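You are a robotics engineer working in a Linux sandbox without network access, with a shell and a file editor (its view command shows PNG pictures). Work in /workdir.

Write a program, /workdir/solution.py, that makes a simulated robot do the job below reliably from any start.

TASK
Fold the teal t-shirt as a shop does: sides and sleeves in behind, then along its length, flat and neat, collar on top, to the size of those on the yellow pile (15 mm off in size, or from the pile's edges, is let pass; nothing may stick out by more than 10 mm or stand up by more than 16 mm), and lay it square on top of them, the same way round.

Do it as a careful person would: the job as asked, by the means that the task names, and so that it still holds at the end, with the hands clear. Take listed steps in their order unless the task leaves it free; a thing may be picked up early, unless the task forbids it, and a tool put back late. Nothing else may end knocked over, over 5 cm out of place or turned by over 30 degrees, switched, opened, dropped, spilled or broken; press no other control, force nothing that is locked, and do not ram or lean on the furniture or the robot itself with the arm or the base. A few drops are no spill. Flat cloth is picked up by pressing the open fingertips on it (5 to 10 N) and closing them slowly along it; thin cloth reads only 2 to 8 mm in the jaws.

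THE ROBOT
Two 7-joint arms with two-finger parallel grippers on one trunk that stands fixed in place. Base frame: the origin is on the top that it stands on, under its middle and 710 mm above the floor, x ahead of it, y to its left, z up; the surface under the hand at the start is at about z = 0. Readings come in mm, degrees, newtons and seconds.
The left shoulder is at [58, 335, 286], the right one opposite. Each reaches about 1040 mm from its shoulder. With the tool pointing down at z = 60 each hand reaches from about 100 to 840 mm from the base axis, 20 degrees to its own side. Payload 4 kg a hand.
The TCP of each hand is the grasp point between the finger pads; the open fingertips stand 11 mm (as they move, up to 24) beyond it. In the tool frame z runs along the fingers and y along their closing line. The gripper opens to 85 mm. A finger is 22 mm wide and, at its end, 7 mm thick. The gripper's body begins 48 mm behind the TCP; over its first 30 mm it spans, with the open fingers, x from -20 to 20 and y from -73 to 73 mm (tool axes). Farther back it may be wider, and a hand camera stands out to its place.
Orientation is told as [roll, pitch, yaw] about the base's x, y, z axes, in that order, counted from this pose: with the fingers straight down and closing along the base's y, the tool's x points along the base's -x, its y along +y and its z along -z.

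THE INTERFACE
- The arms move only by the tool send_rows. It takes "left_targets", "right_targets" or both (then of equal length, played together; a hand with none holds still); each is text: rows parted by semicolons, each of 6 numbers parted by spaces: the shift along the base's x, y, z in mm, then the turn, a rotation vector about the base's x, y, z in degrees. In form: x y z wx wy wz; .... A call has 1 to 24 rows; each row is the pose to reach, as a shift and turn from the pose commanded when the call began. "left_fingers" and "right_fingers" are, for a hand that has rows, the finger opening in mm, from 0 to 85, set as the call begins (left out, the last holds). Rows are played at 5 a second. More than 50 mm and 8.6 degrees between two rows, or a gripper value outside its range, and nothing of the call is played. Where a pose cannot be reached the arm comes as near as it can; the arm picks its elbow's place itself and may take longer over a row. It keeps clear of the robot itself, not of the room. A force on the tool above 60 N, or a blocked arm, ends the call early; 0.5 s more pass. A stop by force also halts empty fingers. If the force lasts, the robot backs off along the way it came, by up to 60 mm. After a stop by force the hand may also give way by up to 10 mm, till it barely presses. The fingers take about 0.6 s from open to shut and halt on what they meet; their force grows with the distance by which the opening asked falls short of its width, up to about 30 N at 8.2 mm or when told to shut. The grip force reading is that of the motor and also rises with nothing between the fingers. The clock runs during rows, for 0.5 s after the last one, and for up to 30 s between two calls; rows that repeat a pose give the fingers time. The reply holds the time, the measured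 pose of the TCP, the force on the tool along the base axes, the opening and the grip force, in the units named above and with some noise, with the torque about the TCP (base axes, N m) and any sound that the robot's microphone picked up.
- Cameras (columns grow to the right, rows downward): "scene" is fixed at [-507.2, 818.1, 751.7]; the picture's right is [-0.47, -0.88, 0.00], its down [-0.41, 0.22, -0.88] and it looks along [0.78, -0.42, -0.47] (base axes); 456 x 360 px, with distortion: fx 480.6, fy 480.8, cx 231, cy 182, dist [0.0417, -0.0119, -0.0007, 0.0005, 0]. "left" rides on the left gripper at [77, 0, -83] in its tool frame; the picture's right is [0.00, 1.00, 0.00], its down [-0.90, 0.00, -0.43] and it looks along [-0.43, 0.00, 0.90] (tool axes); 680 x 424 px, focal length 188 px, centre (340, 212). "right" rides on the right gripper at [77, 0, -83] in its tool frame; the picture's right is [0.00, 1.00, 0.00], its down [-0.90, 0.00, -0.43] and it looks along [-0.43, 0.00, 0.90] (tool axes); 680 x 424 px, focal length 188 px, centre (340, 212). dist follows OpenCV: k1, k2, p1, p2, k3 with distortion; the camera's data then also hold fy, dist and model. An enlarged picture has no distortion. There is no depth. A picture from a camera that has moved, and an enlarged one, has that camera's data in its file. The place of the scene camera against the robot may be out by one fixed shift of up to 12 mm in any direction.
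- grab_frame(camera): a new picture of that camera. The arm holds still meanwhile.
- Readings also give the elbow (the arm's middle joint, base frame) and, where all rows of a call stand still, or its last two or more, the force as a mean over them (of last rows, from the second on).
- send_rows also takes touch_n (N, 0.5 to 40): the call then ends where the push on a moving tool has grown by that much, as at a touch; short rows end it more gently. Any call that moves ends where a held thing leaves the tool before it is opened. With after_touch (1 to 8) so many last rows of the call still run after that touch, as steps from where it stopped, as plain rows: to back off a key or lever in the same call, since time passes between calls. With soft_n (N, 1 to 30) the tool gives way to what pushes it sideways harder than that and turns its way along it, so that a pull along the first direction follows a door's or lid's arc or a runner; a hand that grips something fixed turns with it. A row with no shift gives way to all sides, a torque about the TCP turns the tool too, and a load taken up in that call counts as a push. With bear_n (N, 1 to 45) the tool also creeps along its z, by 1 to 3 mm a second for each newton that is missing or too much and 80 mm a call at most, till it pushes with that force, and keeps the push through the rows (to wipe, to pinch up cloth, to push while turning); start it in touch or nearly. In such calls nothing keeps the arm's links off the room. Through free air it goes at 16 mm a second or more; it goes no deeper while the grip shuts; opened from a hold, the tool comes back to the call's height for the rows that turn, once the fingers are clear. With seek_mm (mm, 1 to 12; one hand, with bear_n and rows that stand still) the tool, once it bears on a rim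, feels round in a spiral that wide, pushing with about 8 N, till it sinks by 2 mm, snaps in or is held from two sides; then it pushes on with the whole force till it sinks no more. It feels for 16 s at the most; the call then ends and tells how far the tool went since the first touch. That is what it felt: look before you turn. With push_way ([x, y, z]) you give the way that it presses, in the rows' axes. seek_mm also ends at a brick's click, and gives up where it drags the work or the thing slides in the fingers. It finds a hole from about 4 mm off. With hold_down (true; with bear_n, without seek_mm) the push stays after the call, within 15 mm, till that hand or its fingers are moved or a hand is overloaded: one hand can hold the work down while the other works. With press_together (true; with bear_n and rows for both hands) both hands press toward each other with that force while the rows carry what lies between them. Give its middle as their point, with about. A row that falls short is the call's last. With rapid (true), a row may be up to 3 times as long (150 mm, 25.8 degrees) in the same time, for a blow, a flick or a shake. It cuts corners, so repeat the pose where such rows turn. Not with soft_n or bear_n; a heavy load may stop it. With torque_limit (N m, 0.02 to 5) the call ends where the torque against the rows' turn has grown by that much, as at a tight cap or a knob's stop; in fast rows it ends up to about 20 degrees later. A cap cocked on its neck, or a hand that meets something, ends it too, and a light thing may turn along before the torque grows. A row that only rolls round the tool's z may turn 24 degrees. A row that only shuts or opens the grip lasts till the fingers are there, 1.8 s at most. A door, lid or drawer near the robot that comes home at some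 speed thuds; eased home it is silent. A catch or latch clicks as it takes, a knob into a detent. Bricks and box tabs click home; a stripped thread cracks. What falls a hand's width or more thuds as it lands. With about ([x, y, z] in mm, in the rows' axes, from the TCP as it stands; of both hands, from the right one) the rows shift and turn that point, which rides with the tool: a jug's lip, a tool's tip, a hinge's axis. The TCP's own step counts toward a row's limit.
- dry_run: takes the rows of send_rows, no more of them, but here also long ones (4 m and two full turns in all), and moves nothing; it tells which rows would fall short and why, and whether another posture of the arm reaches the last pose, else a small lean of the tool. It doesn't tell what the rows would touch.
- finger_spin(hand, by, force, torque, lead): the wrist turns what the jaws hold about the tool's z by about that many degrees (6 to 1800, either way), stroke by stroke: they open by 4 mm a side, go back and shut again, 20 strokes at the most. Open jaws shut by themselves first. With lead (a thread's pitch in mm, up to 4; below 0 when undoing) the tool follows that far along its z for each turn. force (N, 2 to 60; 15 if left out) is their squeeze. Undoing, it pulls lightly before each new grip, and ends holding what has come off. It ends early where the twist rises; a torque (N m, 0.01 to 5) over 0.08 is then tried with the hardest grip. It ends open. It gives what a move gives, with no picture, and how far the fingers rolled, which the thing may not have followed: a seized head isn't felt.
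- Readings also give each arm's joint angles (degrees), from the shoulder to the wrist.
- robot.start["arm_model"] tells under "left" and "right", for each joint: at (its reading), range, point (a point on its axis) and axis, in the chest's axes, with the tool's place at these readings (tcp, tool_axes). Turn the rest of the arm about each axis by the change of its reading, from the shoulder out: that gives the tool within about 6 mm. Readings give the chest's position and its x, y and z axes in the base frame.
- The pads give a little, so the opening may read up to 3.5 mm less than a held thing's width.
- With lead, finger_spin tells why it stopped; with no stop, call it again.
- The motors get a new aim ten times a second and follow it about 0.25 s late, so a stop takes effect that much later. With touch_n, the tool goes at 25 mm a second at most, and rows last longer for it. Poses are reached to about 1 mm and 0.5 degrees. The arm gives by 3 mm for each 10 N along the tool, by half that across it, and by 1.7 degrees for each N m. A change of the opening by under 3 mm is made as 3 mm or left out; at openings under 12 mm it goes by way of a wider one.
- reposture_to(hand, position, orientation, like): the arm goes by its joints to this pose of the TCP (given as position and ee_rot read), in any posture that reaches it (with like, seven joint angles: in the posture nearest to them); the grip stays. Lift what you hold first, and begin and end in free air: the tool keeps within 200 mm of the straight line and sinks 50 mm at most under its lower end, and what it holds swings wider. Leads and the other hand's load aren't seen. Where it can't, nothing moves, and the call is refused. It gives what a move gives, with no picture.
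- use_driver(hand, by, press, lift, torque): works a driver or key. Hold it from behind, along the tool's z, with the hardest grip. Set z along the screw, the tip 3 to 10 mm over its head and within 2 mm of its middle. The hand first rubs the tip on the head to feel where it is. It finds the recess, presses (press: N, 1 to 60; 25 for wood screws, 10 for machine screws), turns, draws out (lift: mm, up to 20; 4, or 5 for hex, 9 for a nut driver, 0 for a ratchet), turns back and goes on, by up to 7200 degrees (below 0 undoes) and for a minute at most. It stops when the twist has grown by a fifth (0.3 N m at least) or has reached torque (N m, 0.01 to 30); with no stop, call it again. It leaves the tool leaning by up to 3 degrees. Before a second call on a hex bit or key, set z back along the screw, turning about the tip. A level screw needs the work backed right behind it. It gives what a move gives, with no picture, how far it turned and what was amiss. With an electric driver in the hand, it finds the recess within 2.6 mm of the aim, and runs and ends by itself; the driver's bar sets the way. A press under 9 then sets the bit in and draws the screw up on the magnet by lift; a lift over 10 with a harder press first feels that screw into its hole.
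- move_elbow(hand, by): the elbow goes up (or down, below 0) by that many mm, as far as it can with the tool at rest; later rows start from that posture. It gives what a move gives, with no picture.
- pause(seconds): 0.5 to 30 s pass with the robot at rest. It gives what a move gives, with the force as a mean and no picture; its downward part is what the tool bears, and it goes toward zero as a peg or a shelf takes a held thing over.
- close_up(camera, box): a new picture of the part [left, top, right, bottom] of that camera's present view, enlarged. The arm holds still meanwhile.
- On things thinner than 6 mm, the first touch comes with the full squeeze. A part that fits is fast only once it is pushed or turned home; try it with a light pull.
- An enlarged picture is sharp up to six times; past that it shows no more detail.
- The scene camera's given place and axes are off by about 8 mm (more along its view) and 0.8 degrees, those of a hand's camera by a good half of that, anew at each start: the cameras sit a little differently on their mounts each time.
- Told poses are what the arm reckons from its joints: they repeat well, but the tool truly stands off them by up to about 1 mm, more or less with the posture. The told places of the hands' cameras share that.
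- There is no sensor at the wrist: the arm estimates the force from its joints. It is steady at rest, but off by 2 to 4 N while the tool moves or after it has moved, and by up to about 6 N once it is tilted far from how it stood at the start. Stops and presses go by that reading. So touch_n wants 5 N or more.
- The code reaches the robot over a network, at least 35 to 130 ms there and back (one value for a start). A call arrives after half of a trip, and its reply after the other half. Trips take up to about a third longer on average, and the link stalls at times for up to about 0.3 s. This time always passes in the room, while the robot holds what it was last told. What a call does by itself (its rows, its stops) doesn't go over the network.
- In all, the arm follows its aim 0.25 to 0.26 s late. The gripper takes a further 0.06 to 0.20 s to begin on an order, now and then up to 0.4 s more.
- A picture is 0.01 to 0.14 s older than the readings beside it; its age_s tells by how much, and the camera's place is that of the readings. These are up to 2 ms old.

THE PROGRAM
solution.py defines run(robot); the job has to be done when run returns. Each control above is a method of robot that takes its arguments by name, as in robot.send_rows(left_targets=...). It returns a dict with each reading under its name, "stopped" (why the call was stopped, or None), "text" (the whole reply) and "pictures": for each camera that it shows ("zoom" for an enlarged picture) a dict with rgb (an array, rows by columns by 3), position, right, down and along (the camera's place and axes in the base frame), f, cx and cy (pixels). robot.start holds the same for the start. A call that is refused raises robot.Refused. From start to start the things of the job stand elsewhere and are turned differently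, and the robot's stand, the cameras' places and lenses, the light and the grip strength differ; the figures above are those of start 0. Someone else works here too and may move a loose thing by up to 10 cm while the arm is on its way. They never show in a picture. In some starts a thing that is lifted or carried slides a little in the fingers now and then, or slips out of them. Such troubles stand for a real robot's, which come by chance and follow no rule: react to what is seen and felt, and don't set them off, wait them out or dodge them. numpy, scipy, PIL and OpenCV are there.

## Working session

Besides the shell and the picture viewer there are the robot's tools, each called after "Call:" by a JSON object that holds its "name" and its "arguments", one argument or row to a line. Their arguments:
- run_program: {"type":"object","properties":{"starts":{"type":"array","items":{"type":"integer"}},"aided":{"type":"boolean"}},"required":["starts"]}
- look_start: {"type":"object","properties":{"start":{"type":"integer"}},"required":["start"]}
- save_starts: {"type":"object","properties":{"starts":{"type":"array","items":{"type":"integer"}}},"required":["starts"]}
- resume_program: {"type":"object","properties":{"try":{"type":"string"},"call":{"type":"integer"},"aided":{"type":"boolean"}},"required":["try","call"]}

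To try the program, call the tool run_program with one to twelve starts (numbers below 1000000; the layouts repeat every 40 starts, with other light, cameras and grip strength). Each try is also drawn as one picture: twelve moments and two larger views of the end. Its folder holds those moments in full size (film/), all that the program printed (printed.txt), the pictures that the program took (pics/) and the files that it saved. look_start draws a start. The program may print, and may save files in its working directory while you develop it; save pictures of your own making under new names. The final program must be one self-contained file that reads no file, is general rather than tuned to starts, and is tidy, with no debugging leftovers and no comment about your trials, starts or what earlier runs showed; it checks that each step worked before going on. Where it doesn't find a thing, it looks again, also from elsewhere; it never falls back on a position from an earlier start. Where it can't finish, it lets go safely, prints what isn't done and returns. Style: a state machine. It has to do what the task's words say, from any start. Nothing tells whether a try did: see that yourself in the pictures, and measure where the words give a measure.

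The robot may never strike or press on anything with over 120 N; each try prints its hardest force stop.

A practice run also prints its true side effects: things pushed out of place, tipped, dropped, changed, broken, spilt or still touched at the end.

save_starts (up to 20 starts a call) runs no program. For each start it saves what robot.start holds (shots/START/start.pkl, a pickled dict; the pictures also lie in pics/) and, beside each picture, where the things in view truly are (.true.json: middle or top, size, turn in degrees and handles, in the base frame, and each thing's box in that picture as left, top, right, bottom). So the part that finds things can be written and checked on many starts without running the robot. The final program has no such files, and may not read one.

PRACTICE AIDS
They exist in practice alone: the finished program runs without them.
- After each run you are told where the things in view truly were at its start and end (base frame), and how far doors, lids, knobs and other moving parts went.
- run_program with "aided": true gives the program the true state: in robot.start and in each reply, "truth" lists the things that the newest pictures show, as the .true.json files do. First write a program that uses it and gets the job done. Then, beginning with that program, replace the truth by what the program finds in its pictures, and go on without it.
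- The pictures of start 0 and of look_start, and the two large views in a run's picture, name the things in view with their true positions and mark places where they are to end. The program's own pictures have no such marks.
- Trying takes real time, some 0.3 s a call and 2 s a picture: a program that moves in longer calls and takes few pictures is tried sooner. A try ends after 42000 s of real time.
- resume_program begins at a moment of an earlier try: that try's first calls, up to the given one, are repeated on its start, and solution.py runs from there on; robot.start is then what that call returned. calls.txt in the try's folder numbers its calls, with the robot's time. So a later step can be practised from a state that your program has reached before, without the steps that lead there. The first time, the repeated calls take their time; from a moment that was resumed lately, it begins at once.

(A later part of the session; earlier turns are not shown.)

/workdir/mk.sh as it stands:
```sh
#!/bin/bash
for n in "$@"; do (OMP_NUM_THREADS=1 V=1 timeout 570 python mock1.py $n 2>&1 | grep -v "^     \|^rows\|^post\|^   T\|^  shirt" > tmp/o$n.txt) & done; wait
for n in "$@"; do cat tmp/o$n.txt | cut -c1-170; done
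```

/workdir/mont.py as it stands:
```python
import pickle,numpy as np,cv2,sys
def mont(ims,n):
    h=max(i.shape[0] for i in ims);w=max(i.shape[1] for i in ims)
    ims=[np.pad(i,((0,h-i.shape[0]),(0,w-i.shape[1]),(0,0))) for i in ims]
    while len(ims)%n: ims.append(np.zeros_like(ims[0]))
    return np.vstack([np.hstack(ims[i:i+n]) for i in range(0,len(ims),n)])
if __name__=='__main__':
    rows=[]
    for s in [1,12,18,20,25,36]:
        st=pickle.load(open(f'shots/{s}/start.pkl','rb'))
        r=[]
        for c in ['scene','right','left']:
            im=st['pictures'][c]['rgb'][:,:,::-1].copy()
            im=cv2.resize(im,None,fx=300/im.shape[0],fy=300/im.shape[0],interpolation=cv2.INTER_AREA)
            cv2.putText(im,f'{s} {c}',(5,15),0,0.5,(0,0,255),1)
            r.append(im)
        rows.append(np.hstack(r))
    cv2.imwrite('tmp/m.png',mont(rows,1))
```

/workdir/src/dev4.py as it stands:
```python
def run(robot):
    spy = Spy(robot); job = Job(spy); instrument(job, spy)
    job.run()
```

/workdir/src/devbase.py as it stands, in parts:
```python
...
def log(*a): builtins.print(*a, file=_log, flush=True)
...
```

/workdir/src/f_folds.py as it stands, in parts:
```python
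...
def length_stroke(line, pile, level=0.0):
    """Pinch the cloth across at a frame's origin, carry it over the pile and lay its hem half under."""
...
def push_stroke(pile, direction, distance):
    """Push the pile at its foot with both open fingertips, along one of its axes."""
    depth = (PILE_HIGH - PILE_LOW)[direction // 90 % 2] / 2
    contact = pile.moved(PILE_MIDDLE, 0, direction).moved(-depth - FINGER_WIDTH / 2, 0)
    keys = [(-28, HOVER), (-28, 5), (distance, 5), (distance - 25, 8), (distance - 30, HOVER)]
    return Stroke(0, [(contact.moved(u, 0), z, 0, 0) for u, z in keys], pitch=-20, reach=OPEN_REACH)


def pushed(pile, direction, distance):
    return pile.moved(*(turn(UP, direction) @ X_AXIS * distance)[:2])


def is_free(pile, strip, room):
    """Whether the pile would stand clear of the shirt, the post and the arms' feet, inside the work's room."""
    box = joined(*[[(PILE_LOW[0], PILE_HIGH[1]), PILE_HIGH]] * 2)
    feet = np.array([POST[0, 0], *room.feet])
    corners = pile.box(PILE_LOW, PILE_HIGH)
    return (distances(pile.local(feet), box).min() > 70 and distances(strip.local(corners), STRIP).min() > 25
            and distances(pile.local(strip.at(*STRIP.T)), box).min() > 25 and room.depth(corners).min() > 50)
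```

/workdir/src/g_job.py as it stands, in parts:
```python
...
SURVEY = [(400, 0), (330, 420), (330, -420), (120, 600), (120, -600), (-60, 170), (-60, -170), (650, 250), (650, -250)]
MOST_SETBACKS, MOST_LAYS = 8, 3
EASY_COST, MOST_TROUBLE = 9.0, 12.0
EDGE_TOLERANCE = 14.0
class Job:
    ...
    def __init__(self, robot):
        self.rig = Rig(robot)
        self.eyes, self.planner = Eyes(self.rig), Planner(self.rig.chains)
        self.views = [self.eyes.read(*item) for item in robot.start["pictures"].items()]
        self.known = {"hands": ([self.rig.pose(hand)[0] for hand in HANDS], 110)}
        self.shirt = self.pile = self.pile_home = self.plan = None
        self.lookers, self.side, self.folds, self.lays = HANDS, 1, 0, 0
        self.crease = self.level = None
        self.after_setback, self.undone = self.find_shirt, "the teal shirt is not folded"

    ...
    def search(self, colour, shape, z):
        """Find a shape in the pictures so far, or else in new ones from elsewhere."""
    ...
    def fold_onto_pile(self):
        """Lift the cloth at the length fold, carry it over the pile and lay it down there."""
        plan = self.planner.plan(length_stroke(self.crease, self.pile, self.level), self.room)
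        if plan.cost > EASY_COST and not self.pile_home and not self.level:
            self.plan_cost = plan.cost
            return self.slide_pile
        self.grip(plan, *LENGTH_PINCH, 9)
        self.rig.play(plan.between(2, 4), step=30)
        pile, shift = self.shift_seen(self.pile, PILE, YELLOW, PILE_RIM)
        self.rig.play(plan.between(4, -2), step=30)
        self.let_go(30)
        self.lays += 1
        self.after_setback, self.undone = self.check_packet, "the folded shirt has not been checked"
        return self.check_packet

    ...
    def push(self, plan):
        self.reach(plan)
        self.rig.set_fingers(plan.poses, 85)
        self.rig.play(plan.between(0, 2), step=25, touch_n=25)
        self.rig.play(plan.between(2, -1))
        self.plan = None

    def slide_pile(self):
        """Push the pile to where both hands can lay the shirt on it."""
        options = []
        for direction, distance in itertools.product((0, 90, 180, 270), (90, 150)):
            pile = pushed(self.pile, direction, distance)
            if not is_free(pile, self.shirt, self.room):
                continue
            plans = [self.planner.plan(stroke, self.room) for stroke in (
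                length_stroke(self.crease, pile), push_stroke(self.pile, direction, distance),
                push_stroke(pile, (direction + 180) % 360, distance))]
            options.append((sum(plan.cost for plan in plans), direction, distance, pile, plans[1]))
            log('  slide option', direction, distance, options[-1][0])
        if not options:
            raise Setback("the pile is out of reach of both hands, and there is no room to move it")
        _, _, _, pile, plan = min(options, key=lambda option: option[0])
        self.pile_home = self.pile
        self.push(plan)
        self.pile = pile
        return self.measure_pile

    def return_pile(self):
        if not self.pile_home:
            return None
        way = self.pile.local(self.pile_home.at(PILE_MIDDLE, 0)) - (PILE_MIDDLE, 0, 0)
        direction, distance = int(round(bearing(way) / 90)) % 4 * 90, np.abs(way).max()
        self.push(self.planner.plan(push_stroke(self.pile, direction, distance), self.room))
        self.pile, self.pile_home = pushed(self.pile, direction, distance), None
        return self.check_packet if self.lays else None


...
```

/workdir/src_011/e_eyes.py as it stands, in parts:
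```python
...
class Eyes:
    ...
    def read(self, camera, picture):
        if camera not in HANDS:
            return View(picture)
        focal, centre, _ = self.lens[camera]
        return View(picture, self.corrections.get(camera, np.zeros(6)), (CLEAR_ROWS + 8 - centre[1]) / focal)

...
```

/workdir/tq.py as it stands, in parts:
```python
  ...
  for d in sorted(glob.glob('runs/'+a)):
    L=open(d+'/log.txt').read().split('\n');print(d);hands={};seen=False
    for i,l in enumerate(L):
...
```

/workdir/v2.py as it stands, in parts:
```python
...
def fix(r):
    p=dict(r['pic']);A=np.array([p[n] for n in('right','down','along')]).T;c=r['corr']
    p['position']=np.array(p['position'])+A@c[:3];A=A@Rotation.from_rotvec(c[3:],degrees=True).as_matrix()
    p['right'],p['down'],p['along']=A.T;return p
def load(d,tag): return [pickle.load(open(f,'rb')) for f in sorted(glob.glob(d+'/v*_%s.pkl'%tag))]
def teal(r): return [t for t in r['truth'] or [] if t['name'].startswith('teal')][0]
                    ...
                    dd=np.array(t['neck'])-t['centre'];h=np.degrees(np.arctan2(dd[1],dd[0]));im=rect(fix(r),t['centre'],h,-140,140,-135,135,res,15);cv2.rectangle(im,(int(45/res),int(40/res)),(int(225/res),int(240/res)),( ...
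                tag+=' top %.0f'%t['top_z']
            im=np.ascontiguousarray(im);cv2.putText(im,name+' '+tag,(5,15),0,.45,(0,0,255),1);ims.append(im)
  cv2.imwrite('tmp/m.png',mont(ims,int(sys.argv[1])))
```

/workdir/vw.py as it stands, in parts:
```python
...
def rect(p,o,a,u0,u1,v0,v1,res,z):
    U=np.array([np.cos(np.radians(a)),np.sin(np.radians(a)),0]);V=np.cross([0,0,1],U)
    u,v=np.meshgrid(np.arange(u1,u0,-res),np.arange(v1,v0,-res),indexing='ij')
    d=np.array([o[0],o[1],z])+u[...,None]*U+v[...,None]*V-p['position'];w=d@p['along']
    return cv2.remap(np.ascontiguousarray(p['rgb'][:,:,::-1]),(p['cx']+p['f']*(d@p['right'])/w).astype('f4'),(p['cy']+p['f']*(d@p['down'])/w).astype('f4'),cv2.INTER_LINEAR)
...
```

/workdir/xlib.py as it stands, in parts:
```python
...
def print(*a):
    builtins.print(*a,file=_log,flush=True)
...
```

```bash
cd /workdir; python - <<'E'
p='/workdir/src/g_job.py';s=open(p).read()
s=s.replace('''        if plan.cost > EASY_COST and not self.pile_home and not self.level:
            self.plan_cost = plan.cost
            return self.slide_pile
''','''        if plan.cost > EASY_COST and not self.pile_home and not self.level:
            self.slide = self.best_slide(plan.cost - 2)
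            if self.slide:
                return self.slide_pile
''')
old=s[s.index('    def slide_pile('):s.index('    def return_pile')]
s=s.replace(old,'''    def best_slide(self, limit):
        """The push, with the pile's new place, that makes the laying easiest, if any costs less than `limit`."""
        best = None
        for direction, distance in itertools.product((0, 90, 180, 270), (90, 150)):
            pile = pushed(self.pile, direction, distance)
            if not is_free(pile, self.shirt, self.room):
                continue
            plans = [self.planner.plan(stroke, self.room) for stroke in (
                push_stroke(self.pile, direction, distance), length_stroke(self.crease, pile),
                push_stroke(pile, (direction + 180) % 360, distance))]
            cost = sum(plan.cost for plan in plans)
            log('  slide option', direction, distance, cost)
            if cost < limit:
                best, limit = (plans[0], pile), cost
        return best

    def slide_pile(self):
        plan, pile = self.slide
        self.pile_home = self.pile
        self.push(plan)
        self.pile = pile
        return self.measure_pile

''').replace("self.pile_home = self.plan = None","self.pile_home = self.plan = self.slide = None").replace("EASY_COST, MOST_TROUBLE = 9.0","EASY_COST, MOST_TROUBLE = 7.5").replace("MOST_SETBACKS, MOST_LAYS = 8, 3","MOST_SETBACKS, MOST_LAYS = 3, 3")
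open(p,'w').write(s)
E
./build.sh g_job.py devbase.py dev4.py; ./mk.sh 36 12 | grep -v "^plan\|^STATE"
```

```text
  fit left 1.0 475
  fit left 1.0 478
  pile fit left seen 1.00 share 1.00 off 15
  still teal n 162 near 1.00 share 1.00 shift 0.9
shut t=43.6 real 23 
  forms [0.7  1.   0.22] seen 1.00
  crease [70.7 61.3]
  still teal n 165 near 1.00 share 0.92 shift 3.4
shut t=80.8 real 33 
  forms [0.22 0.34 1.  ] seen 1.00
  widths [174.2 155.6] length 396.5
  pile fit left seen 1.00 share 1.00 off 1
  slide option 0 90 22.661025042710744
  slide option 0 150 22.810862246038173
  slide option 90 90 20.08367193372372
  slide option 180 90 91.7181176931941
  still teal n 275 near 1.00 share 1.00 shift 1.7
shut t=122.4 real 90 
  still yellow n 0 near -1.00 share 0.00 shift 0.0
  packet [-0.5 -1.   0.5 -0. ] seen 1.00
The teal shirt lies folded on the yellow pile.
36 cpu 91 t 145 repostures 21 bad 0 []
  fit left 1.0 480
  fit left 1.0 478
  pile fit left seen 1.00 share 1.00 off 5
  still teal n 104 near 1.00 share 1.00 shift 1.4
shut t=33.4 real 28 
  forms [0.7 1.  0.4] seen 1.00
  crease [70.5 62. ]
  still teal n 156 near 1.00 share 0.95 shift 5.5
shut t=65.8 real 37 
  forms [0.47 0.34 1.  ] seen 1.00
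  widths [174.4 155.5] length 396.1
  pile fit left seen 1.00 share 1.00 off 0
  still teal n 164 near 1.00 share 0.99 shift 25.2
shut t=107.4 real 49 
  still yellow n 0 near -1.00 share 0.00 shift 0.0
  packet [ 0.5 -1.   0.5  0. ] seen 1.00
The teal shirt lies folded on the yellow pile.
12 cpu 50 t 129 repostures 18 bad 0 []
```

Call:
{"name": "run_program", "arguments": {
  "starts": [24,36,20,23,7,13,15,26,8,12,29,4],
  "aided": true
}}

```text
start 24: the program ran to its end; ended at 293 s after 83 calls; force stops 0; side effects: none; picture: runs/015_start24/film.png
truly, at the start (base frame, mm): teal t-shirt middle [380.0, 290.0, 2.0], its own corners (two of the hem, then the upper outer ends) [[165.0, 426.0, 2.0], [186.0, 126.0, 3.0], [497.0, 67.0, 3.0], [465.0, 527.0, 3.0]], the middle of its top edge [560.0, 303.0, 2.0], 100% lying open; folded yellow t-shirt middle [420.0, 664.0, 30.0], turned -92.0 degrees; folded yellow t-shirt middle [414.0, 669.0, 10.0], turned -95.0 degrees; yellow shampoo bar box middle [330.0, -93.0, 15.0], turned -93.0 degrees; green curl butter jar middle [240.0, -100.0, 21.0], turned -97.0 degrees; purple scalp oil box middle [410.0, -160.0, 17.0], turned -88.0 degrees; silver edge balm tin middle [310.0, -185.0, 14.0], turned -81.0 degrees; pink hair mask jar middle [220.0, -185.0, 21.0], turned -86.0 degrees
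truly, at the end (base frame, mm): teal t-shirt middle [415.0, 658.0, 55.0], its own corners (two of the hem, then the upper outer ends) [[493.0, 748.0, 47.0], [496.0, 602.0, 51.0], [455.0, 682.0, 53.0], [442.0, 627.0, 61.0]], the middle of its top edge [504.0, 638.0, 42.0], 28% lying open; folded yellow t-shirt middle [420.0, 657.0, 30.0], turned -89.0 degrees; folded yellow t-shirt middle [414.0, 659.0, 10.0], turned -92.0 degrees; window handle middle [799.0, 356.0, 367.0], turned to 0.0 degrees (shut 0.0, open 90.0); window sash middle [872.0, 207.0, 680.0], turned to 0.0 degrees (shut 0.0, open 80.0)
truly, parts that move: window handle turns from 0 (shut) to 90 (open) degrees: 0 at the start, 0 to 0 on the way, 0 at the end; window sash turns from 0 (shut) to 80 (open) degrees: 0 at the start, 0 to 0 on the way, 0 at the end
The teal shirt lies folded on the yellow pile.

start 36: the program ran to its end; ended at 234 s after 70 calls; force stops 0; side effects: none; picture: runs/015_start36/film.png
truly, at the start (base frame, mm): teal t-shirt middle [331.0, 178.0, 2.0], its own corners (two of the hem, then the upper outer ends) [[150.0, 357.0, 2.0], [106.0, 59.0, 3.0], [398.0, -64.0, 3.0], [464.0, 392.0, 3.0]], the middle of its top edge [509.0, 152.0, 2.0], 100% lying open; yellow shampoo bar box middle [280.0, -143.0, 15.0], turned -93.0 degrees; purple scalp oil box middle [360.0, -210.0, 17.0], turned -88.0 degrees; green curl butter jar middle [190.0, -150.0, 21.0], turned -97.0 degrees; folded yellow t-shirt middle [128.0, 516.0, 30.0], turned -82.0 degrees; silver edge balm tin middle [260.0, -235.0, 14.0], turned -81.0 degrees; folded yellow t-shirt middle [121.0, 523.0, 10.0], turned -85.0 degrees; pink hair mask jar middle [170.0, -235.0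, 21.0], turned -86.0 degrees
truly, at the end (base frame, mm): teal t-shirt middle [111.0, 512.0, 57.0], its own corners (two of the hem, then the upper outer ends) [[181.0, 579.0, 51.0], [179.0, 483.0, 57.0], [155.0, 522.0, 60.0], [160.0, 489.0, 73.0]], the middle of its top edge [201.0, 513.0, 42.0], 27% lying open; folded yellow t-shirt middle [127.0, 516.0, 30.0], turned -82.0 degrees
truly, parts that move: window handle turns from 0 (shut) to 90 (open) degrees: 0 at the start, 0 to 0 on the way, 0 at the end
The teal shirt lies folded on the yellow pile.

start 20: the simulator could not run this start; take another

start 23: the program ran to its end; ended at 223 s after 70 calls; force stops 0; side effects: none; picture: runs/015_start23/film.png
truly, at the start (base frame, mm): teal t-shirt middle [289.0, 7.0, 2.0], its own corners (two of the hem, then the upper outer ends) [[44.0, -63.0, 2.0], [282.0, -248.0, 2.0], [532.0, -54.0, 3.0], [168.0, 227.0, 3.0]], the middle of its top edge [399.0, 149.0, 2.0], 100% lying open; window handle middle [489.0, 357.0, 367.0], turned to 0.0 degrees (shut 0.0, open 90.0); yellow shampoo bar box middle [476.0, -292.0, 15.0], turned -48.0 degrees; green curl butter jar middle [417.0, -361.0, 21.0], turned -52.0 degrees; purple scalp oil box middle [580.0, -283.0, 17.0], turned -43.0 degrees; silver edge balm tin middle [527.0, -371.0, 14.0], turned -36.0 degrees; pink hair mask jar middle [463.0, -435.0, 21.0], turned -41.0 degrees
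truly, at the end (base frame, mm): teal t-shirt middle [-83.0, 139.0, 54.0], its own corners (two of the hem, then the upper outer ends) [[-108.0, 266.0, 47.0], [30.0, 106.0, 10.0], [-52.0, 178.0, 46.0], [-29.0, 151.0, 59.0]], the middle of its top edge [-21.0, 208.0, 43.0], 29% lying open; folded yellow t-shirt middle [-81.0, 149.0, 30.0], turned -42.0 degrees; folded yellow t-shirt middle [-88.0, 148.0, 10.0], turned -44.0 degrees
truly, parts that move: window handle turns from 0 (shut) to 90 (open) degrees: 0 at the start, 0 to 0 on the way, 0 at the end
Not done: the folded shirt is not square on the pile.

start 7: the program ran to its end; ended at 229 s after 68 calls; force stops 0; side effects: none; picture: runs/015_start7/film.png
truly, at the start (base frame, mm): teal t-shirt middle [380.0, 340.0, 2.0], its own corners (two of the hem, then the upper outer ends) [[165.0, 476.0, 2.0], [186.0, 176.0, 3.0], [497.0, 117.0, 3.0], [465.0, 577.0, 3.0]], the middle of its top edge [560.0, 353.0, 2.0], 100% lying open; folded yellow t-shirt middle [266.0, 667.0, 30.0], turned -88.0 degrees; yellow shampoo bar box middle [330.0, -43.0, 15.0], turned -93.0 degrees; purple scalp oil box middle [410.0, -110.0, 17.0], turned -88.0 degrees; folded yellow t-shirt middle [260.0, 671.0, 10.0], turned -90.0 degrees; green curl butter jar middle [240.0, -50.0, 21.0], turned -97.0 degrees; silver edge balm tin middle [310.0, -135.0, 14.0], turned -81.0 degrees; window handle middle [799.0, 406.0, 367.0], turned to 0.0 degrees (shut 0.0, open 90.0); pink hair mask jar middle [220.0, -135.0, 21.0], turned -86.0 degrees; brown carton left top flap middle [395.0, -290.0, 10.0], turned to 0.0 degrees (shut 90.0, open 0.0); brown carton left wall middle [310.0, -290.0, 10.0],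 turned to 2.0 degrees (shut 90.0, open 0.0)
truly, at the end (base frame, mm): teal t-shirt middle [257.0, 668.0, 55.0], its own corners (two of the hem, then the upper outer ends) [[334.0, 760.0, 34.0], [338.0, 616.0, 50.0], [299.0, 675.0, 47.0], [303.0, 637.0, 71.0]], the middle of its top edge [352.0, 661.0, 42.0], 29% lying open; folded yellow t-shirt middle [266.0, 667.0, 30.0], turned -88.0 degrees; folded yellow t-shirt middle [260.0, 671.0, 10.0], turned -90.0 degrees
truly, parts that move: window handle turns from 0 (shut) to 90 (open) degrees: 0 at the start, 0 to 0 on the way, 0 at the end; brown carton left top flap turns from 90 (shut) to 0 (open) degrees: 0 at the start, 0 to 0 on the way, 0 at the end; brown carton left wall turns from 90 (shut) to 0 (open) degrees: 2 at the start, 2 to 2 on the way, 2 at the end; brown carton left bottom flap turns from 90 (shut) to 0 (open) degrees: 0 at the start, 0 to 0 on the way, 0 at the end
Not done: the folded shirt is not square on the pile.

start 13: the program ran to its end; ended at 261 s after 82 calls; force stops 0; side effects: none; picture: runs/015_start13/film.png
truly, at the start (base frame, mm): teal t-shirt middle [334.0, 141.0, 2.0], its own corners (two of the hem, then the upper outer ends) [[120.0, 279.0, 2.0], [138.0, -21.0, 2.0], [448.0, -83.0, 3.0], [421.0, 377.0, 3.0]], the middle of its top edge [514.0, 152.0, 2.0], 100% lying open; yellow shampoo bar box middle [280.0, -193.0, 15.0], turned -93.0 degrees; purple scalp oil box middle [360.0, -260.0, 17.0], turned -88.0 degrees; green curl butter jar middle [190.0, -200.0, 21.0], turned -97.0 degrees; silver edge balm tin middle [260.0, -285.0, 14.0], turned -81.0 degrees; folded yellow t-shirt middle [166.0, 530.0, 30.0], turned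 -89.0 degrees; folded yellow t-shirt middle [161.0, 534.0, 10.0], turned -92.0 degrees; pink hair mask jar middle [170.0, -285.0, 21.0], turned -86.0 degrees
truly, at the end (base frame, mm): teal t-shirt middle [156.0, 527.0, 54.0], its own corners (two of the hem, then the upper outer ends) [[242.0, 604.0, 44.0], [242.0, 478.0, 50.0], [202.0, 560.0, 54.0], [187.0, 483.0, 56.0]], the middle of its top edge [250.0, 526.0, 42.0], 27% lying open; folded yellow t-shirt middle [166.0, 530.0, 30.0], turned -89.0 degrees; folded yellow t-shirt middle [161.0, 534.0, 10.0], turned -92.0 degrees
truly, parts that move: window handle turns from 0 (shut) to 90 (open) degrees: 0 at the start, 0 to 0 on the way, 0 at the end
find_pile: it found no way there; nothing moved
find_pile: it found no way there; nothing moved
The teal shirt lies folded on the yellow pile.

start 15: the program ran to its end; ended at 292 s after 98 calls; force stops 0; side effects: none; picture: runs/015_start15/film.png
truly, at the start (base frame, mm): teal t-shirt middle [354.0, 191.0, 2.0], its own corners (two of the hem, then the upper outer ends) [[123.0, 298.0, 2.0], [183.0, 3.0, 3.0], [498.0, -15.0, 3.0], [407.0, 436.0, 3.0]], the middle of its top edge [530.0, 226.0, 2.0], 100% lying open; folded yellow t-shirt middle [251.0, 563.0, 30.0], turned -60.0 degrees; yellow shampoo bar box middle [330.0, -143.0, 15.0], turned -93.0 degrees; folded yellow t-shirt middle [242.0, 563.0, 10.0], turned -62.0 degrees; purple scalp oil box middle [410.0, -210.0, 17.0], turned -88.0 degrees; green curl butter jar middle [240.0, -150.0, 21.0], turned -97.0 degrees; silver edge balm tin middle [310.0, -235.0, 14.0], turned -81.0 degrees
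truly, at the end (base frame, mm): teal t-shirt middle [240.0, 558.0, 56.0], its own corners (two of the hem, then the upper outer ends) [[253.0, 659.0, 46.0], [321.0, 545.0, 46.0], [278.0, 563.0, 52.0], [291.0, 554.0, 62.0]], the middle of its top edge [332.0, 606.0, 42.0], 30% lying open; folded yellow t-shirt middle [251.0, 563.0, 30.0], turned -60.0 degrees; folded yellow t-shirt middle [242.0, 563.0, 10.0], turned -62.0 degrees
truly, parts that move: brown carton left bottom flap turns from 90 (shut) to 0 (open) degrees: 0 at the start, 0 to 0 on the way, 0 at the end; brown carton left wall turns from 90 (shut) to 0 (open) degrees: 2 at the start, 2 to 2 on the way, 2 at the end
fold_onto_pile: the controller broke the call off; the robot may have moved
measure_pile: it found no way there; nothing moved
Not done: the folded shirt is not square on the pile.

start 26: the program ran to its end; ended at 207 s after 67 calls; force stops 0; side effects: none; picture: runs/015_start26/film.png
truly, at the start (base frame, mm): teal t-shirt middle [350.0, 248.0, 2.0], its own corners (two of the hem, then the upper outer ends) [[132.0, 379.0, 2.0], [160.0, 80.0, 3.0], [472.0, 28.0, 3.0], [429.0, 487.0, 3.0]], the middle of its top edge [529.0, 265.0, 2.0], 100% lying open; yellow shampoo bar box middle [330.0, -93.0, 15.0], turned -93.0 degrees; green curl butter jar middle [240.0, -100.0, 21.0], turned -97.0 degrees; purple scalp oil box middle [410.0, -160.0, 17.0], turned -88.0 degrees; silver edge balm tin middle [310.0, -185.0, 14.0], turned -81.0 degrees; pink hair mask jar middle [220.0, -185.0, 21.0], turned -86.0 degrees; window handle middle [799.0, 356.0, 367.0], turned to 0.0 degrees (shut 0.0, open 90.0); folded yellow t-shirt middle [154.0, 593.0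, 30.0], turned -104.0 degrees; folded yellow t-shirt middle [146.0, 599.0, 10.0], turned -107.0 degrees; brown carton left top flap middle [395.0, -340.0, 10.0], turned to 0.0 degrees (shut 90.0, open 0.0)
truly, at the end (base frame, mm): teal t-shirt middle [141.0, 594.0, 56.0], its own corners (two of the hem, then the upper outer ends) [[233.0, 678.0, 67.0], [194.0, 525.0, 46.0], [193.0, 601.0, 51.0], [179.0, 552.0, 64.0]], the middle of its top edge [229.0, 567.0, 42.0], 28% lying open; folded yellow t-shirt middle [153.0, 594.0, 30.0], turned -104.0 degrees; folded yellow t-shirt middle [146.0, 599.0, 10.0], turned -107.0 degrees; window handle middle [799.0, 356.0, 367.0], turned to 0.0 degrees (shut 0.0, open 90.0)
truly, parts that move: window handle turns from 0 (shut) to 90 (open) degrees: 0 at the start, 0 to 0 on the way, 0 at the end; brown carton left top flap turns from 90 (shut) to 0 (open) degrees: 0 at the start, 0 to 0 on the way, 0 at the end; brown carton left wall turns from 90 (shut) to 0 (open) degrees: 2 at the start, 2 to 2 on the way, 2 at the end
Not done: the folded shirt is not square on the pile.

start 8: the program ran to its end; ended at 197 s after 66 calls; force stops 0; side effects: none; picture: runs/015_start8/film.png
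truly, at the start (base frame, mm): teal t-shirt middle [330.0, -10.0, 2.0], its own corners (two of the hem, then the upper outer ends) [[115.0, 126.0, 2.0], [136.0, -174.0, 3.0], [447.0, -233.0, 3.0], [415.0, 227.0, 3.0]], the middle of its top edge [510.0, 3.0, 2.0], 100% lying open; window handle middle [749.0, 56.0, 367.0], turned to 0.0 degrees (shut 0.0, open 90.0); folded yellow t-shirt middle [262.0, 332.0, 30.0], turned -77.0 degrees; folded yellow t-shirt middle [255.0, 339.0, 10.0], turned -79.0 degrees; yellow shampoo bar box middle [280.0, -393.0, 15.0], turned -93.0 degrees; purple scalp oil box middle [360.0, -460.0, 17.0], turned -88.0 degrees; green curl butter jar middle [190.0, -400.0, 21.0], turned -97.0 degrees
truly, at the end (base frame, mm): teal t-shirt middle [252.0, 332.0, 54.0], its own corners (two of the hem, then the upper outer ends) [[316.0, 434.0, 50.0], [359.0, 279.0, 44.0], [279.0, 368.0, 46.0], [300.0, 322.0, 57.0]], the middle of its top edge [345.0, 353.0, 43.0], 30% lying open; folded yellow t-shirt middle [262.0, 332.0, 30.0], turned -77.0 degrees; folded yellow t-shirt middle [255.0, 339.0, 10.0], turned -79.0 degrees
truly, parts that move: window handle turns from 0 (shut) to 90 (open) degrees: 0 at the start, 0 to 0 on the way, 0 at the end
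Not done: the folded shirt is not square on the pile.

start 12: the program ran to its end; ended at 194 s after 66 calls; force stops 0; side effects: none; picture: runs/015_start12/film.png
truly, at the start (base frame, mm): teal t-shirt middle [240.0, -80.0, 2.0], its own corners (two of the hem, then the upper outer ends) [[376.0, 135.0, 2.0], [76.0, 114.0, 3.0], [18.0, -197.0, 3.0], [477.0, -164.0, 3.0]], the middle of its top edge [253.0, -259.0, 2.0], 100% lying open; folded yellow t-shirt middle [515.0, 86.0, 30.0], turned -165.0 degrees; folded yellow t-shirt middle [522.0, 93.0, 10.0], turned -167.0 degrees
truly, at the end (base frame, mm): teal t-shirt middle [514.0, 93.0, 54.0], its own corners (two of the hem, then the upper outer ends) [[609.0, 31.0, 40.0], [479.0, 5.0, 47.0], [503.0, 47.0, 46.0], [490.0, 45.0, 57.0]], the middle of its top edge [542.0, -4.0, 42.0], 30% lying open; folded yellow t-shirt middle [515.0, 86.0, 30.0], turned -165.0 degrees; folded yellow t-shirt middle [522.0, 93.0, 10.0], turned -167.0 degrees
truly, parts that move: window handle turns from 0 (shut) to 90 (open) degrees: 0 at the start, 0 to 0 on the way, 0 at the end
The teal shirt lies folded on the yellow pile.

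start 29: the program ran to its end; ended at 168 s after 67 calls; force stops 0; side effects: none; picture: runs/015_start29/film.png
truly, at the start (base frame, mm): teal t-shirt middle [499.0, 86.0, 2.0], its own corners (two of the hem, then the upper outer ends) [[385.0, -141.0, 2.0], [682.0, -90.0, 2.0], [709.0, 225.0, 3.0], [255.0, 147.0, 3.0]], the middle of its top edge [469.0, 264.0, 2.0], 100% lying open; folded yellow t-shirt middle [180.0, -74.0, 30.0], turned -20.0 degrees; folded yellow t-shirt middle [174.0, -82.0, 10.0], turned -23.0 degrees
truly, at the end (base frame, mm): teal t-shirt middle [178.0, -86.0, 54.0], its own corners (two of the hem, then the upper outer ends) [[158.0, 16.0, 48.0], [287.0, -29.0, 47.0], [195.0, -51.0, 46.0], [215.0, -55.0, 59.0]], the middle of its top edge [210.0, 1.0, 43.0], 28% lying open; folded yellow t-shirt middle [180.0, -74.0, 30.0], turned -20.0 degrees; folded yellow t-shirt middle [174.0, -82.0, 10.0], turned -23.0 degrees
The teal shirt lies folded on the yellow pile.

start 4: the program ran to its end; ended at 207 s after 68 calls; force stops 0; side effects: none; picture: runs/015_start4/film.png
truly, at the start (base frame, mm): teal t-shirt middle [380.0, 262.0, 2.0], its own corners (two of the hem, then the upper outer ends) [[167.0, 401.0, 2.0], [184.0, 100.0, 3.0], [494.0, 38.0, 3.0], [467.0, 498.0, 3.0]], the middle of its top edge [560.0, 272.0, 2.0], 100% lying open; yellow shampoo bar box middle [330.0, -93.0, 15.0], turned -93.0 degrees; green curl butter jar middle [240.0, -100.0, 21.0], turned -97.0 degrees; purple scalp oil box middle [410.0, -160.0, 17.0], turned -88.0 degrees; silver edge balm tin middle [310.0, -185.0, 14.0], turned -81.0 degrees; pink hair mask jar middle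 [220.0, -185.0, 21.0], turned -86.0 degrees; folded yellow t-shirt middle [226.0, 637.0, 30.0], turned -106.0 degrees; folded yellow t-shirt middle [218.0, 643.0, 10.0], turned -109.0 degrees; brown carton left top flap middle [395.0, -340.0, 10.0], turned to 0.0 degrees (shut 90.0, open 0.0); brown carton left wall middle [310.0, -340.0, 10.0], turned to 2.0 degrees (shut 90.0, open 0.0); brown carton left bottom flap middle [225.0, -340.0, 10.0], turned to 0.0 degrees (shut 90.0, open 0.0); brown carton front top flap middle [399.0, -370.0, 4.0], turned to 0.0 degrees (shut 90.0, open 0.0)
truly, at the end (base frame, mm): teal t-shirt middle [208.0, 638.0, 55.0], its own corners (two of the hem, then the upper outer ends) [[310.0, 671.0, 53.0], [258.0, 569.0, 56.0], [254.0, 641.0, 46.0], [247.0, 610.0, 51.0]], the middle of its top edge [300.0, 606.0, 42.0], 29% lying open; folded yellow t-shirt middle [225.0, 637.0, 30.0], turned -106.0 degrees; folded yellow t-shirt middle [218.0, 643.0, 10.0], turned -109.0 degrees
truly, parts that move: brown carton left top flap turns from 90 (shut) to 0 (open) degrees: 0 at the start, 0 to 0 on the way, 0 at the end; brown carton left wall turns from 90 (shut) to 0 (open) degrees: 2 at the start, 2 to 2 on the way, 2 at the end; brown carton left bottom flap turns from 90 (shut) to 0 (open) degrees: 0 at the start, 0 to 0 on the way, 0 at the end; brown carton front top flap turns from 90 (shut) to 0 (open) degrees: 0 at the start, 0 to 0 on the way, 0 at the end
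The teal shirt lies folded on the yellow pile.
```

```bash
cd /workdir; cat > rep.py <<'E'
import sys,glob,re,ast,numpy as np,cv2
from v2 import *
# rep.py 'glob' : numbers + picture of strip and packet
ims=[];strips=[]
for a in sys.argv[1:]:
  for d in sorted(glob.glob('runs/'+a),key=lambda s:(s[:8],int(s.split('start')[1]))):
    try: L=open(d+'/log.txt').read().split('\n')
    except OSError: continue
    n=d.split('start')[1];out=[];jaws=[]
    for i,l in enumerate(L):
        if l.startswith('shut'): jaws.append('/'.join(re.search(r'op (\S+)',L[i+k])[1] for k in (1,2)))
        if l.startswith(('  crease','  widths','  packet')): out.append(re.sub(r'\.\d*|seen.*|length','',re.sub(r'\s+',' ',l)).strip())
        if l.startswith('plan fold_onto'): pl=ast.literal_eval(l[l.rindex('['):])
        if l.startswith('SETBACK'): out.append('SB')
    P=load(d,'check_packetz')
    print(n,'jaws',*jaws,'|',*out,'| pitch',pl[1],pl[7],'roll',pl[5],pl[10],pl[11],'| top',P and P[-1]['truth'] and teal(P[-1])['top_z'])
    for r in P[-1:]:
        o,h=r['pile'];res=1.0;im=rect(fix(r),o,h,-35,225,-125,125,res,52);cv2.rectangle(im,(35,30),(215,229),(0,0,255),1)
        cv2.putText(im,n+(' top %.0f'%teal(r)['top_z'] if r['truth'] else ''),(5,15),0,.45,(0,0,255),1);ims.append(im)
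    S=load(d,'measure_pile');Z=load(d,'check_shirtz')
    if S and Z:
        o,h=S[-1]['shirt'];im=rect(fix(Z[-1]),o,h,-30,420,-125,125,1.2,9);cv2.putText(im,n,(5,15),0,.45,(0,0,255),1);strips.append(im)
cv2.imwrite('tmp/m.png',mont(ims,6));cv2.imwrite('tmp/s.png',mont(strips,6))
E
python rep.py '015*'; grep -h "still" runs/015*/log.txt | awk '{print $2,$4,$6,$8,$10}' | tr '\n' ';'
```

```text
4 jaws 4.4/3.7 3.9/3.7 7.6/8.1 | crease [76 65] widths [173 157]  396 packet [ 4 9 -1 2 ] | pitch -2 36 roll 7 -9 -32 | top 79.0
7 jaws 3.5/4.1 4.1/4.1 8.4/6.8 | crease [73 63] widths [182 159]  397 packet [-6 7 5 20 ] | pitch 0 44 roll 2 29 -4 | top 78.0
8 jaws 3.7/3.1 4.0/3.7 7.1/6.8 | crease [72 65] widths [184 155]  397 packet [ 2 3 -1 18 ] | pitch -12 11 roll -22 5 2 | top 78.0
12 jaws 2.7/4.0 3.6/3.1 8.0/8.0 | crease [71 67] widths [176 155]  393 packet [-3 1 7 12 ] | pitch -11 12 roll -3 -1 0 | top 75.0
13 jaws 2.9/3.6 4.1/4.3 6.7/7.2 | SB SB crease [75 63] widths [175 157]  394 packet [-0 6 0 7 ] | pitch -14 26 roll 5 9 -31 | top 79.0
15 jaws 4.1/4.3 4.1/4.3 8.0/7.6 | crease [75 63] widths [178 161]  392 SB widths [178 160]  372 SB widths [177 159]  369 packet [ 3 0 -1 15 ] | pitch -1 23 roll -2 49 10 | top 80.0
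20 jaws 3.7/3.1 4.1/4.4 | crease [75 64] widths [183 162]  400 | pitch -14 25 roll -3 45 -21 | top []
23 jaws 4.0/4.0 4.4/4.0 6.8/5.6 | crease [75 67] widths [175 154]  393 packet [-3 20 -1 14 ] | pitch -2 39 roll -2 2 0 | top 83.0
24 jaws 4.0/3.5 3.2/3.2 6.8/7.2 | crease [76 56] widths [177 154]  394 packet [-5 19 0 10 ] packet [-4 13 -1 13 ] | pitch -2 26 roll 0 30 2 | top 77.0
26 jaws 3.6/4.0 3.2/4.0 7.2/7.5 | crease [76 63] widths [172 155]  398 packet [-2 4 -6 23 ] | pitch -9 29 roll 2 -14 -43 | top 80.0
29 jaws 4.0/4.0 4.3/4.3 7.9/7.6 | crease [74 66 ] widths [175 160]  394 packet [ 1 7 -2 3 ] | pitch 11 -12 roll -3 2 -5 | top 79.0
36 jaws 4.1/3.5 4.1/4.1 8.1/6.5 | crease [77 65] widths [179 161]  397 packet [ 5 0 -10 6 ] | pitch 18 -1 roll 2 0 0 | top 80.0
teal 99 1.00 1.00 2.1;teal 147 1.00 0.84 6.0;teal 139 1.00 1.00 11.5;yellow 308 0.80 0.65 1.8;teal 99 0.98 0.92 25.4;teal 161 0.94 0.61 15.7;teal 239 0.92 0.82 2.3;yellow 253 0.78 0.60 1.3;teal 115 1.00 1.00 4.9;teal 210 0.80 0.57 8.8;teal 169 0.96 0.67 20.7;teal 176 0.93 0.76 18.9;yellow 186 0.80 0.55 21.3;teal 142 1.00 0.80 8.5;teal 222 0.78 0.50 0.8;teal 331 0.78 0.65 6.2;teal 112 1.00 1.00 6.4;teal 159 1.00 0.82 4.8;teal 279 0.93 0.80 4.6;yellow 315 0.86 0.56 2.3;teal 162 1.00 1.00 2.1;teal 158 1.00 0.76 3.3;teal 156 0.94 0.94 12.8;yellow 270 0.84 0.57 5.7;teal 168 1.00 1.00 1.5;teal 147 1.00 0.95 9.7;teal 278 0.97 0.86 2.7;yellow 234 0.76 0.48 1.4;teal 139 1.00 1.00 1.8;teal 142 1.00 0.74 4.8;teal 166 1.00 0.99 35.5;yellow 309 0.78 0.61 2.1;teal 147 1.00 1.00 3.3;teal 174 1.00 0.90 10.0;teal 305 0.92 0.72 6.6;yellow 260 0.80 0.57 1.9;teal 139 1.00 1.00 4.2;teal 145 1.00 0.99 3.2;teal 262 1.00 0.90 4.8;yellow 215 0.79 0.55 0.4;teal 168 1.00 1.00 4.4;teal 168 1.00 0.98 5.9;teal 280 0.85 0.71 5.1;yellow 164 0.80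 0.63 6.3;teal 135 1.00 1.00 2.3;teal 176 0.97 0.83 7.1;teal 172 0.98 0.98 20.9;yellow 313 0.80 0.73 5.0;
```

View /workdir/tmp/m.png

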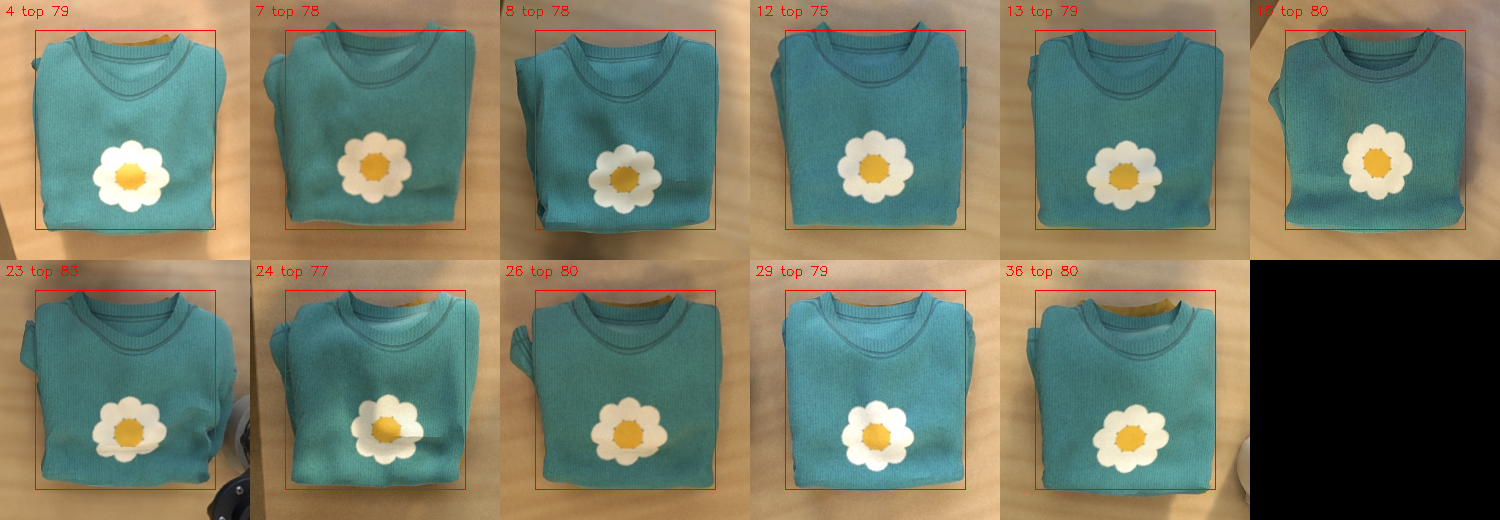

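```bash
cd /workdir; cat > tq.py <<'E'
import sys,glob,numpy as np
from v2 import *
def loc(p,o,h):
    d=np.array(p)-[o[0],o[1],0];c,s=np.cos(np.radians(h)),np.sin(np.radians(h));return '(%4.0f%4.0f%4.0f)'%(d[0]*c+d[1]*s,-d[0]*s+d[1]*c,d[2])
def has(r): return any(t['name'].startswith('teal') for t in r['truth'] or [])
for a in sys.argv[1:]:
  for d in sorted(glob.glob('runs/'+a),key=lambda s:(s[:8],int(s.split('start')[1]))):
    F=[r for r in load(d,'fold_onto_pile') if has(r)];P=load(d,'check_packet')
    if not P: continue
    s=[r for r in F if teal(r)['top_z']<100][-1];hg=[r for r in F if teal(r)['top_z']>200]
    f=lambda r,fr:' '.join(loc(p,*r[fr]) for p in teal(r)['own_corners'][:2])
    g=lambda r,fr:' '.join(loc(p,*r[fr]) for p in teal(r)['own_corners'][2:])
    print(d.split('start')[1].rjust(3),'strip',f(s,'shirt'),'top',teal(s)['top_z'],'| hang',hg and f(hg[-1],'pile'),'| end',f(P[0],'pile'),'sl',g(P[0],'pile'))
E
python tq.py '015*'; grep -B8 -A3 SETBACK runs/015_start13/log.txt | cut -c1-170 | head -30; grep -B7 -A1 SETBACK runs/015_start15/log.txt | cut -c1-170;  tail -7 runs/015_start20/log.txt | cut -c1-170
```

```text
  4 strip (   1  41   2) (   4 -36   1) top 22.0 | hang ( 182  53  86) ( 200 -35  89) | end ( 169  59  53) ( 149 -54  56) sl ( 124  14  46) ( 126 -18  51)
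  7 strip (   2  42   2) (   6 -42   2) top 23.0 | hang ( 184  76  82) ( 210 -42  83) | end ( 170  93  34) ( 172 -51  50) sl ( 134   8  47) ( 137 -30  71)
  8 strip (   4  67   2) (   4 -47   2) top 23.0 | hang ( 196  78  87) ( 193 -62  80) | end ( 171  89  50) ( 179 -72  44) sl ( 121  32  46) ( 131 -17  57)
 12 strip (   4  42   2) (  10 -49   2) top 23.0 | hang ( 191  65  84) ( 191 -45  89) | end ( 174  78  40) ( 167 -55  47) sl ( 132 -21  46) ( 131 -34  57)
 13 strip (   1  42   2) (   6 -35   2) top 20.0 | hang ( 188  60  83) ( 212 -29  86) | end ( 173  76  44) ( 172 -50  50) sl ( 133  32  54) ( 117 -45  56)
 15 strip (  27  45   2) (  28 -41   2) top 25.0 | hang ( 193  74 102) ( 212 -49  99) | end ( 147  81  46) ( 148 -51  46) sl ( 120 -14  52) ( 127 -28  62)
 23 strip (   0  46   4) (   4 -49   2) top 23.0 | hang ( 196  75  78) ( 188-100  87) | end ( 162 101  47) ( 139-109  10) sl ( 136  -0  46) ( 132 -36  59)
 24 strip (   3  44   2) (   1 -42   2) top 24.0 | hang ( 195  65  82) ( 204 -57  77) | end ( 167  85  48) ( 171 -61  51) sl ( 130  18  53) ( 118 -37  61)
 26 strip (   1  42   2) (   6 -31   2) top 21.0 | hang ( 179  80  82) ( 202 -41  86) | end ( 155 104  67) ( 156 -54  46) sl ( 136  19  51) ( 135 -32  64)
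 29 strip (  -0  41   2) (   4 -33   1) top 20.0 | hang ( 186  57  85) ( 201 -53  80) | end ( 174  54  48) ( 178 -82  47) sl ( 124  -4  46) ( 128 -24  59)
 36 strip (   2  41   2) (   4 -41   2) top 20.0 | hang ( 183  58  85) ( 200 -27  84) | end ( 159  57  51) ( 146 -38  57) sl ( 127   4  60) ( 128 -30  73)
     right [229.2, 140.1, 400.2] [-14.5, 6.4, 173.4] F [-0.5, -0.2, 0.3] op 85.2 J [81.0, 14.0, 12.2, 75.5, -0.3, 75.2, -75.3]
   T {'centre': [334.0, 141.0, 2.0], 'corners': [[138.0, -21.0, 2.0], [448.0, -83.0, 3.0], [421.0, 377.0, 3.0], [120.0, 279.0, 2.0]], 'top_z': 9.0, 'own_corners': [[120.0
  fit right 0.86 475
  shirt ([129.9, 128.3], 3.5) pile None
STATE find_pile
post t=21.1 real 60 
     left [154.1, 437.4, 495.8] [-21.6, -28.1, -5.1] F [-1.1, 0.1, 0.1] op 85.2 J [-27.5, -20.1, 44.0, 92.4, -19.9, 115.6, -108.1]
     right [229.2, 140.1, 399.9] [-14.4, 6.4, 173.4] F [-0.4, -0.2, 0.4] op 85.2 J [81.0, 14.0, 12.2, 75.5, -0.4, 75.2, -75.3]
SETBACK find_pile it found no way there; nothing moved
STATE measure_shirt
post t=24.5 real 75 
     left [154.3, 437.3, 495.8] [-21.5, -28.1, -5.1] F [-1.0, -0.2, 0.5] op 85.2 J [-27.5, -20.2, 43.9, 92.4, -19.9, 115.5, -108.2]
--
     right [375.9, 158.0, 418.6] [14.4, 1.1, 0.0] F [-0.1, 2.1, -0.9] op 85.2 J [35.9, 35.4, -41.2, 45.0, 16.3, 92.9, 113.9]
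   T {'centre': [334.0, 141.0, 2.0], 'corners': [[138.0, -21.0, 2.0], [448.0, -83.0, 3.0], [421.0, 377.0, 3.0], [120.0, 279.0, 2.0]], 'top_z': 9.0, 'own_corners': [[120.0
  fit right 1.0 470
  shirt ([129.8, 128.3], 3.5) pile ([168.0, 604.5], -90.0)
STATE find_pile
post t=41.5 real 132 
     left [148.2, 499.1, 429.6] [-18.3, -28.1, 9.3] F [-1.0, 0.9, 0.4] op 85.2 J [-47.5, -14.8, 42.8, 102.1, -20.4, 102.4, -98.6]
     right [375.7, 158.0, 418.6] [14.4, 1.1, 0.0] F [-0.2, 2.0, -0.9] op 85.2 J [35.9, 35.3, -41.2, 45.0, 16.3, 92.9, 113.9]
SETBACK find_pile it found no way there; nothing moved
STATE measure_shirt
post t=53.1 real 163 
     left [148.2, 498.8, 429.6] [-18.3, -28.1, 9.3] F [-0.9, 1.1, 0.5] op 85.2 J [-47.5, -14.9, 42.8, 102.1, -20.4, 102.4, -98.7]
     right [354.9, 130.4, 35.6] [-0.3, -20.9, 101.9] F [-1.1, -3.3, -0.7] op 52.8 J [43.5, 45.2, -6.8, 100.8, -29.6, 24.4, -99.8]
rows t=188.1 real 2019 
     left [333.6, 237.3, 24.0] [0.0, -1.5, -78.1] F [-1.8, -0.1, 13.0] op 53.6 J [16.7, 32.3, -0.4, 136.7, -6.3, 10.4, -112.7]
     right [355.7, 131.5, 26.3] [-0.3, -21.0, 102.0] F [-3.4, -4.3, 12.2] op 52.4 J [43.1, 46.4, -7.3, 100.7, -30.0, 23.3, -99.0]
PAUSE t=195.2 real 2660 
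     left [333.7, 237.0, 28.9] [-0.1, -1.9, -78.0] F [-0.8, -1.9, 1.8] op 6.4 J [16.0, 31.3, -0.8, 136.6, -6.7, 11.4, -112.2]
     right [358.0, 132.5, 30.9] [-0.7, -21.4, 101.9] F [-3.3, -1.4, 1.1] op 6.4 J [42.8, 45.9, -7.5, 100.8, -30.3, 23.1, -98.8]
SETBACK fold_onto_pile the controller broke the call off; the robot may have moved
rows t=196.4 real 2704 
--
     right [282.4, 117.5, 411.1] [-3.8, -0.3, 102.0] F [-1.0, -0.8, -0.3] op 40.5 J [71.7, 24.7, 12.1, 56.1, -2.4, 97.0, -139.1]
post t=214.0 real 2769 
     left [233.7, 329.5, 322.5] [1.9, -8.1, -96.8] F [-1.0, -2.3, -1.4] op 40.5 J [3.5, -19.7, 11.7, 119.2, -4.5, 80.3, -75.1]
     right [282.4, 118.0, 410.7] [-3.7, -0.2, 102.0] F [-0.6, -1.7, 1.2] op 40.5 J [71.7, 24.8, 12.1, 55.9, -2.4, 97.1, -139.1]
post t=215.8 real 2773 
     left [233.6, 329.7, 322.3] [1.9, -8.1, -96.7] F [-1.1, -2.3, -1.4] op 40.5 J [3.5, -19.6, 11.7, 119.2, -4.5, 80.3, -75.1]
     right [97.6, 234.7, 363.1] [-5.2, 1.0, 125.0] F [-2.1, -1.8, -0.7] op 40.5 J [93.6, 35.0, 11.7, 47.8, -2.1, 95.1, -139.3]
SETBACK measure_pile it found no way there; nothing moved
STATE check_shirt
  still teal n 331 near 0.78 share 0.65 shift 6.2
rows t=182.7 real 1792 
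     left [212.6, 1.3, 34.9] [-0.2, -14.0, -35.9] F [-0.4, -0.8, -0.5] op 52.0 J [81.1, 32.6, 12.5, 134.5, 31.0, 2.3, 113.9]
     right [308.1, -65.7, 35.8] [0.0, 25.3, -35.7] F [0.4, -2.7, 1.4] op 52.4 J [32.0, 40.9, 6.4, 115.7, -40.2, 43.7, 151.9]
rows t=183.9 real 1874 
     left [213.3, 1.3, 25.4] [-0.2, -14.1, -35.8] F [-1.6, 0.6, 15.8] op 53.0 J [82.3, 34.6, 14.2, 134.7, 31.1, -0.1, 113.4]
     right [308.0, -65.9, 26.7] [0.2, 25.3, -35.7] F [0.0, -3.0, 6.9] op 52.4 J [31.5, 42.1, 5.6, 115.9, -40.9, 42.3, 153.0]
```

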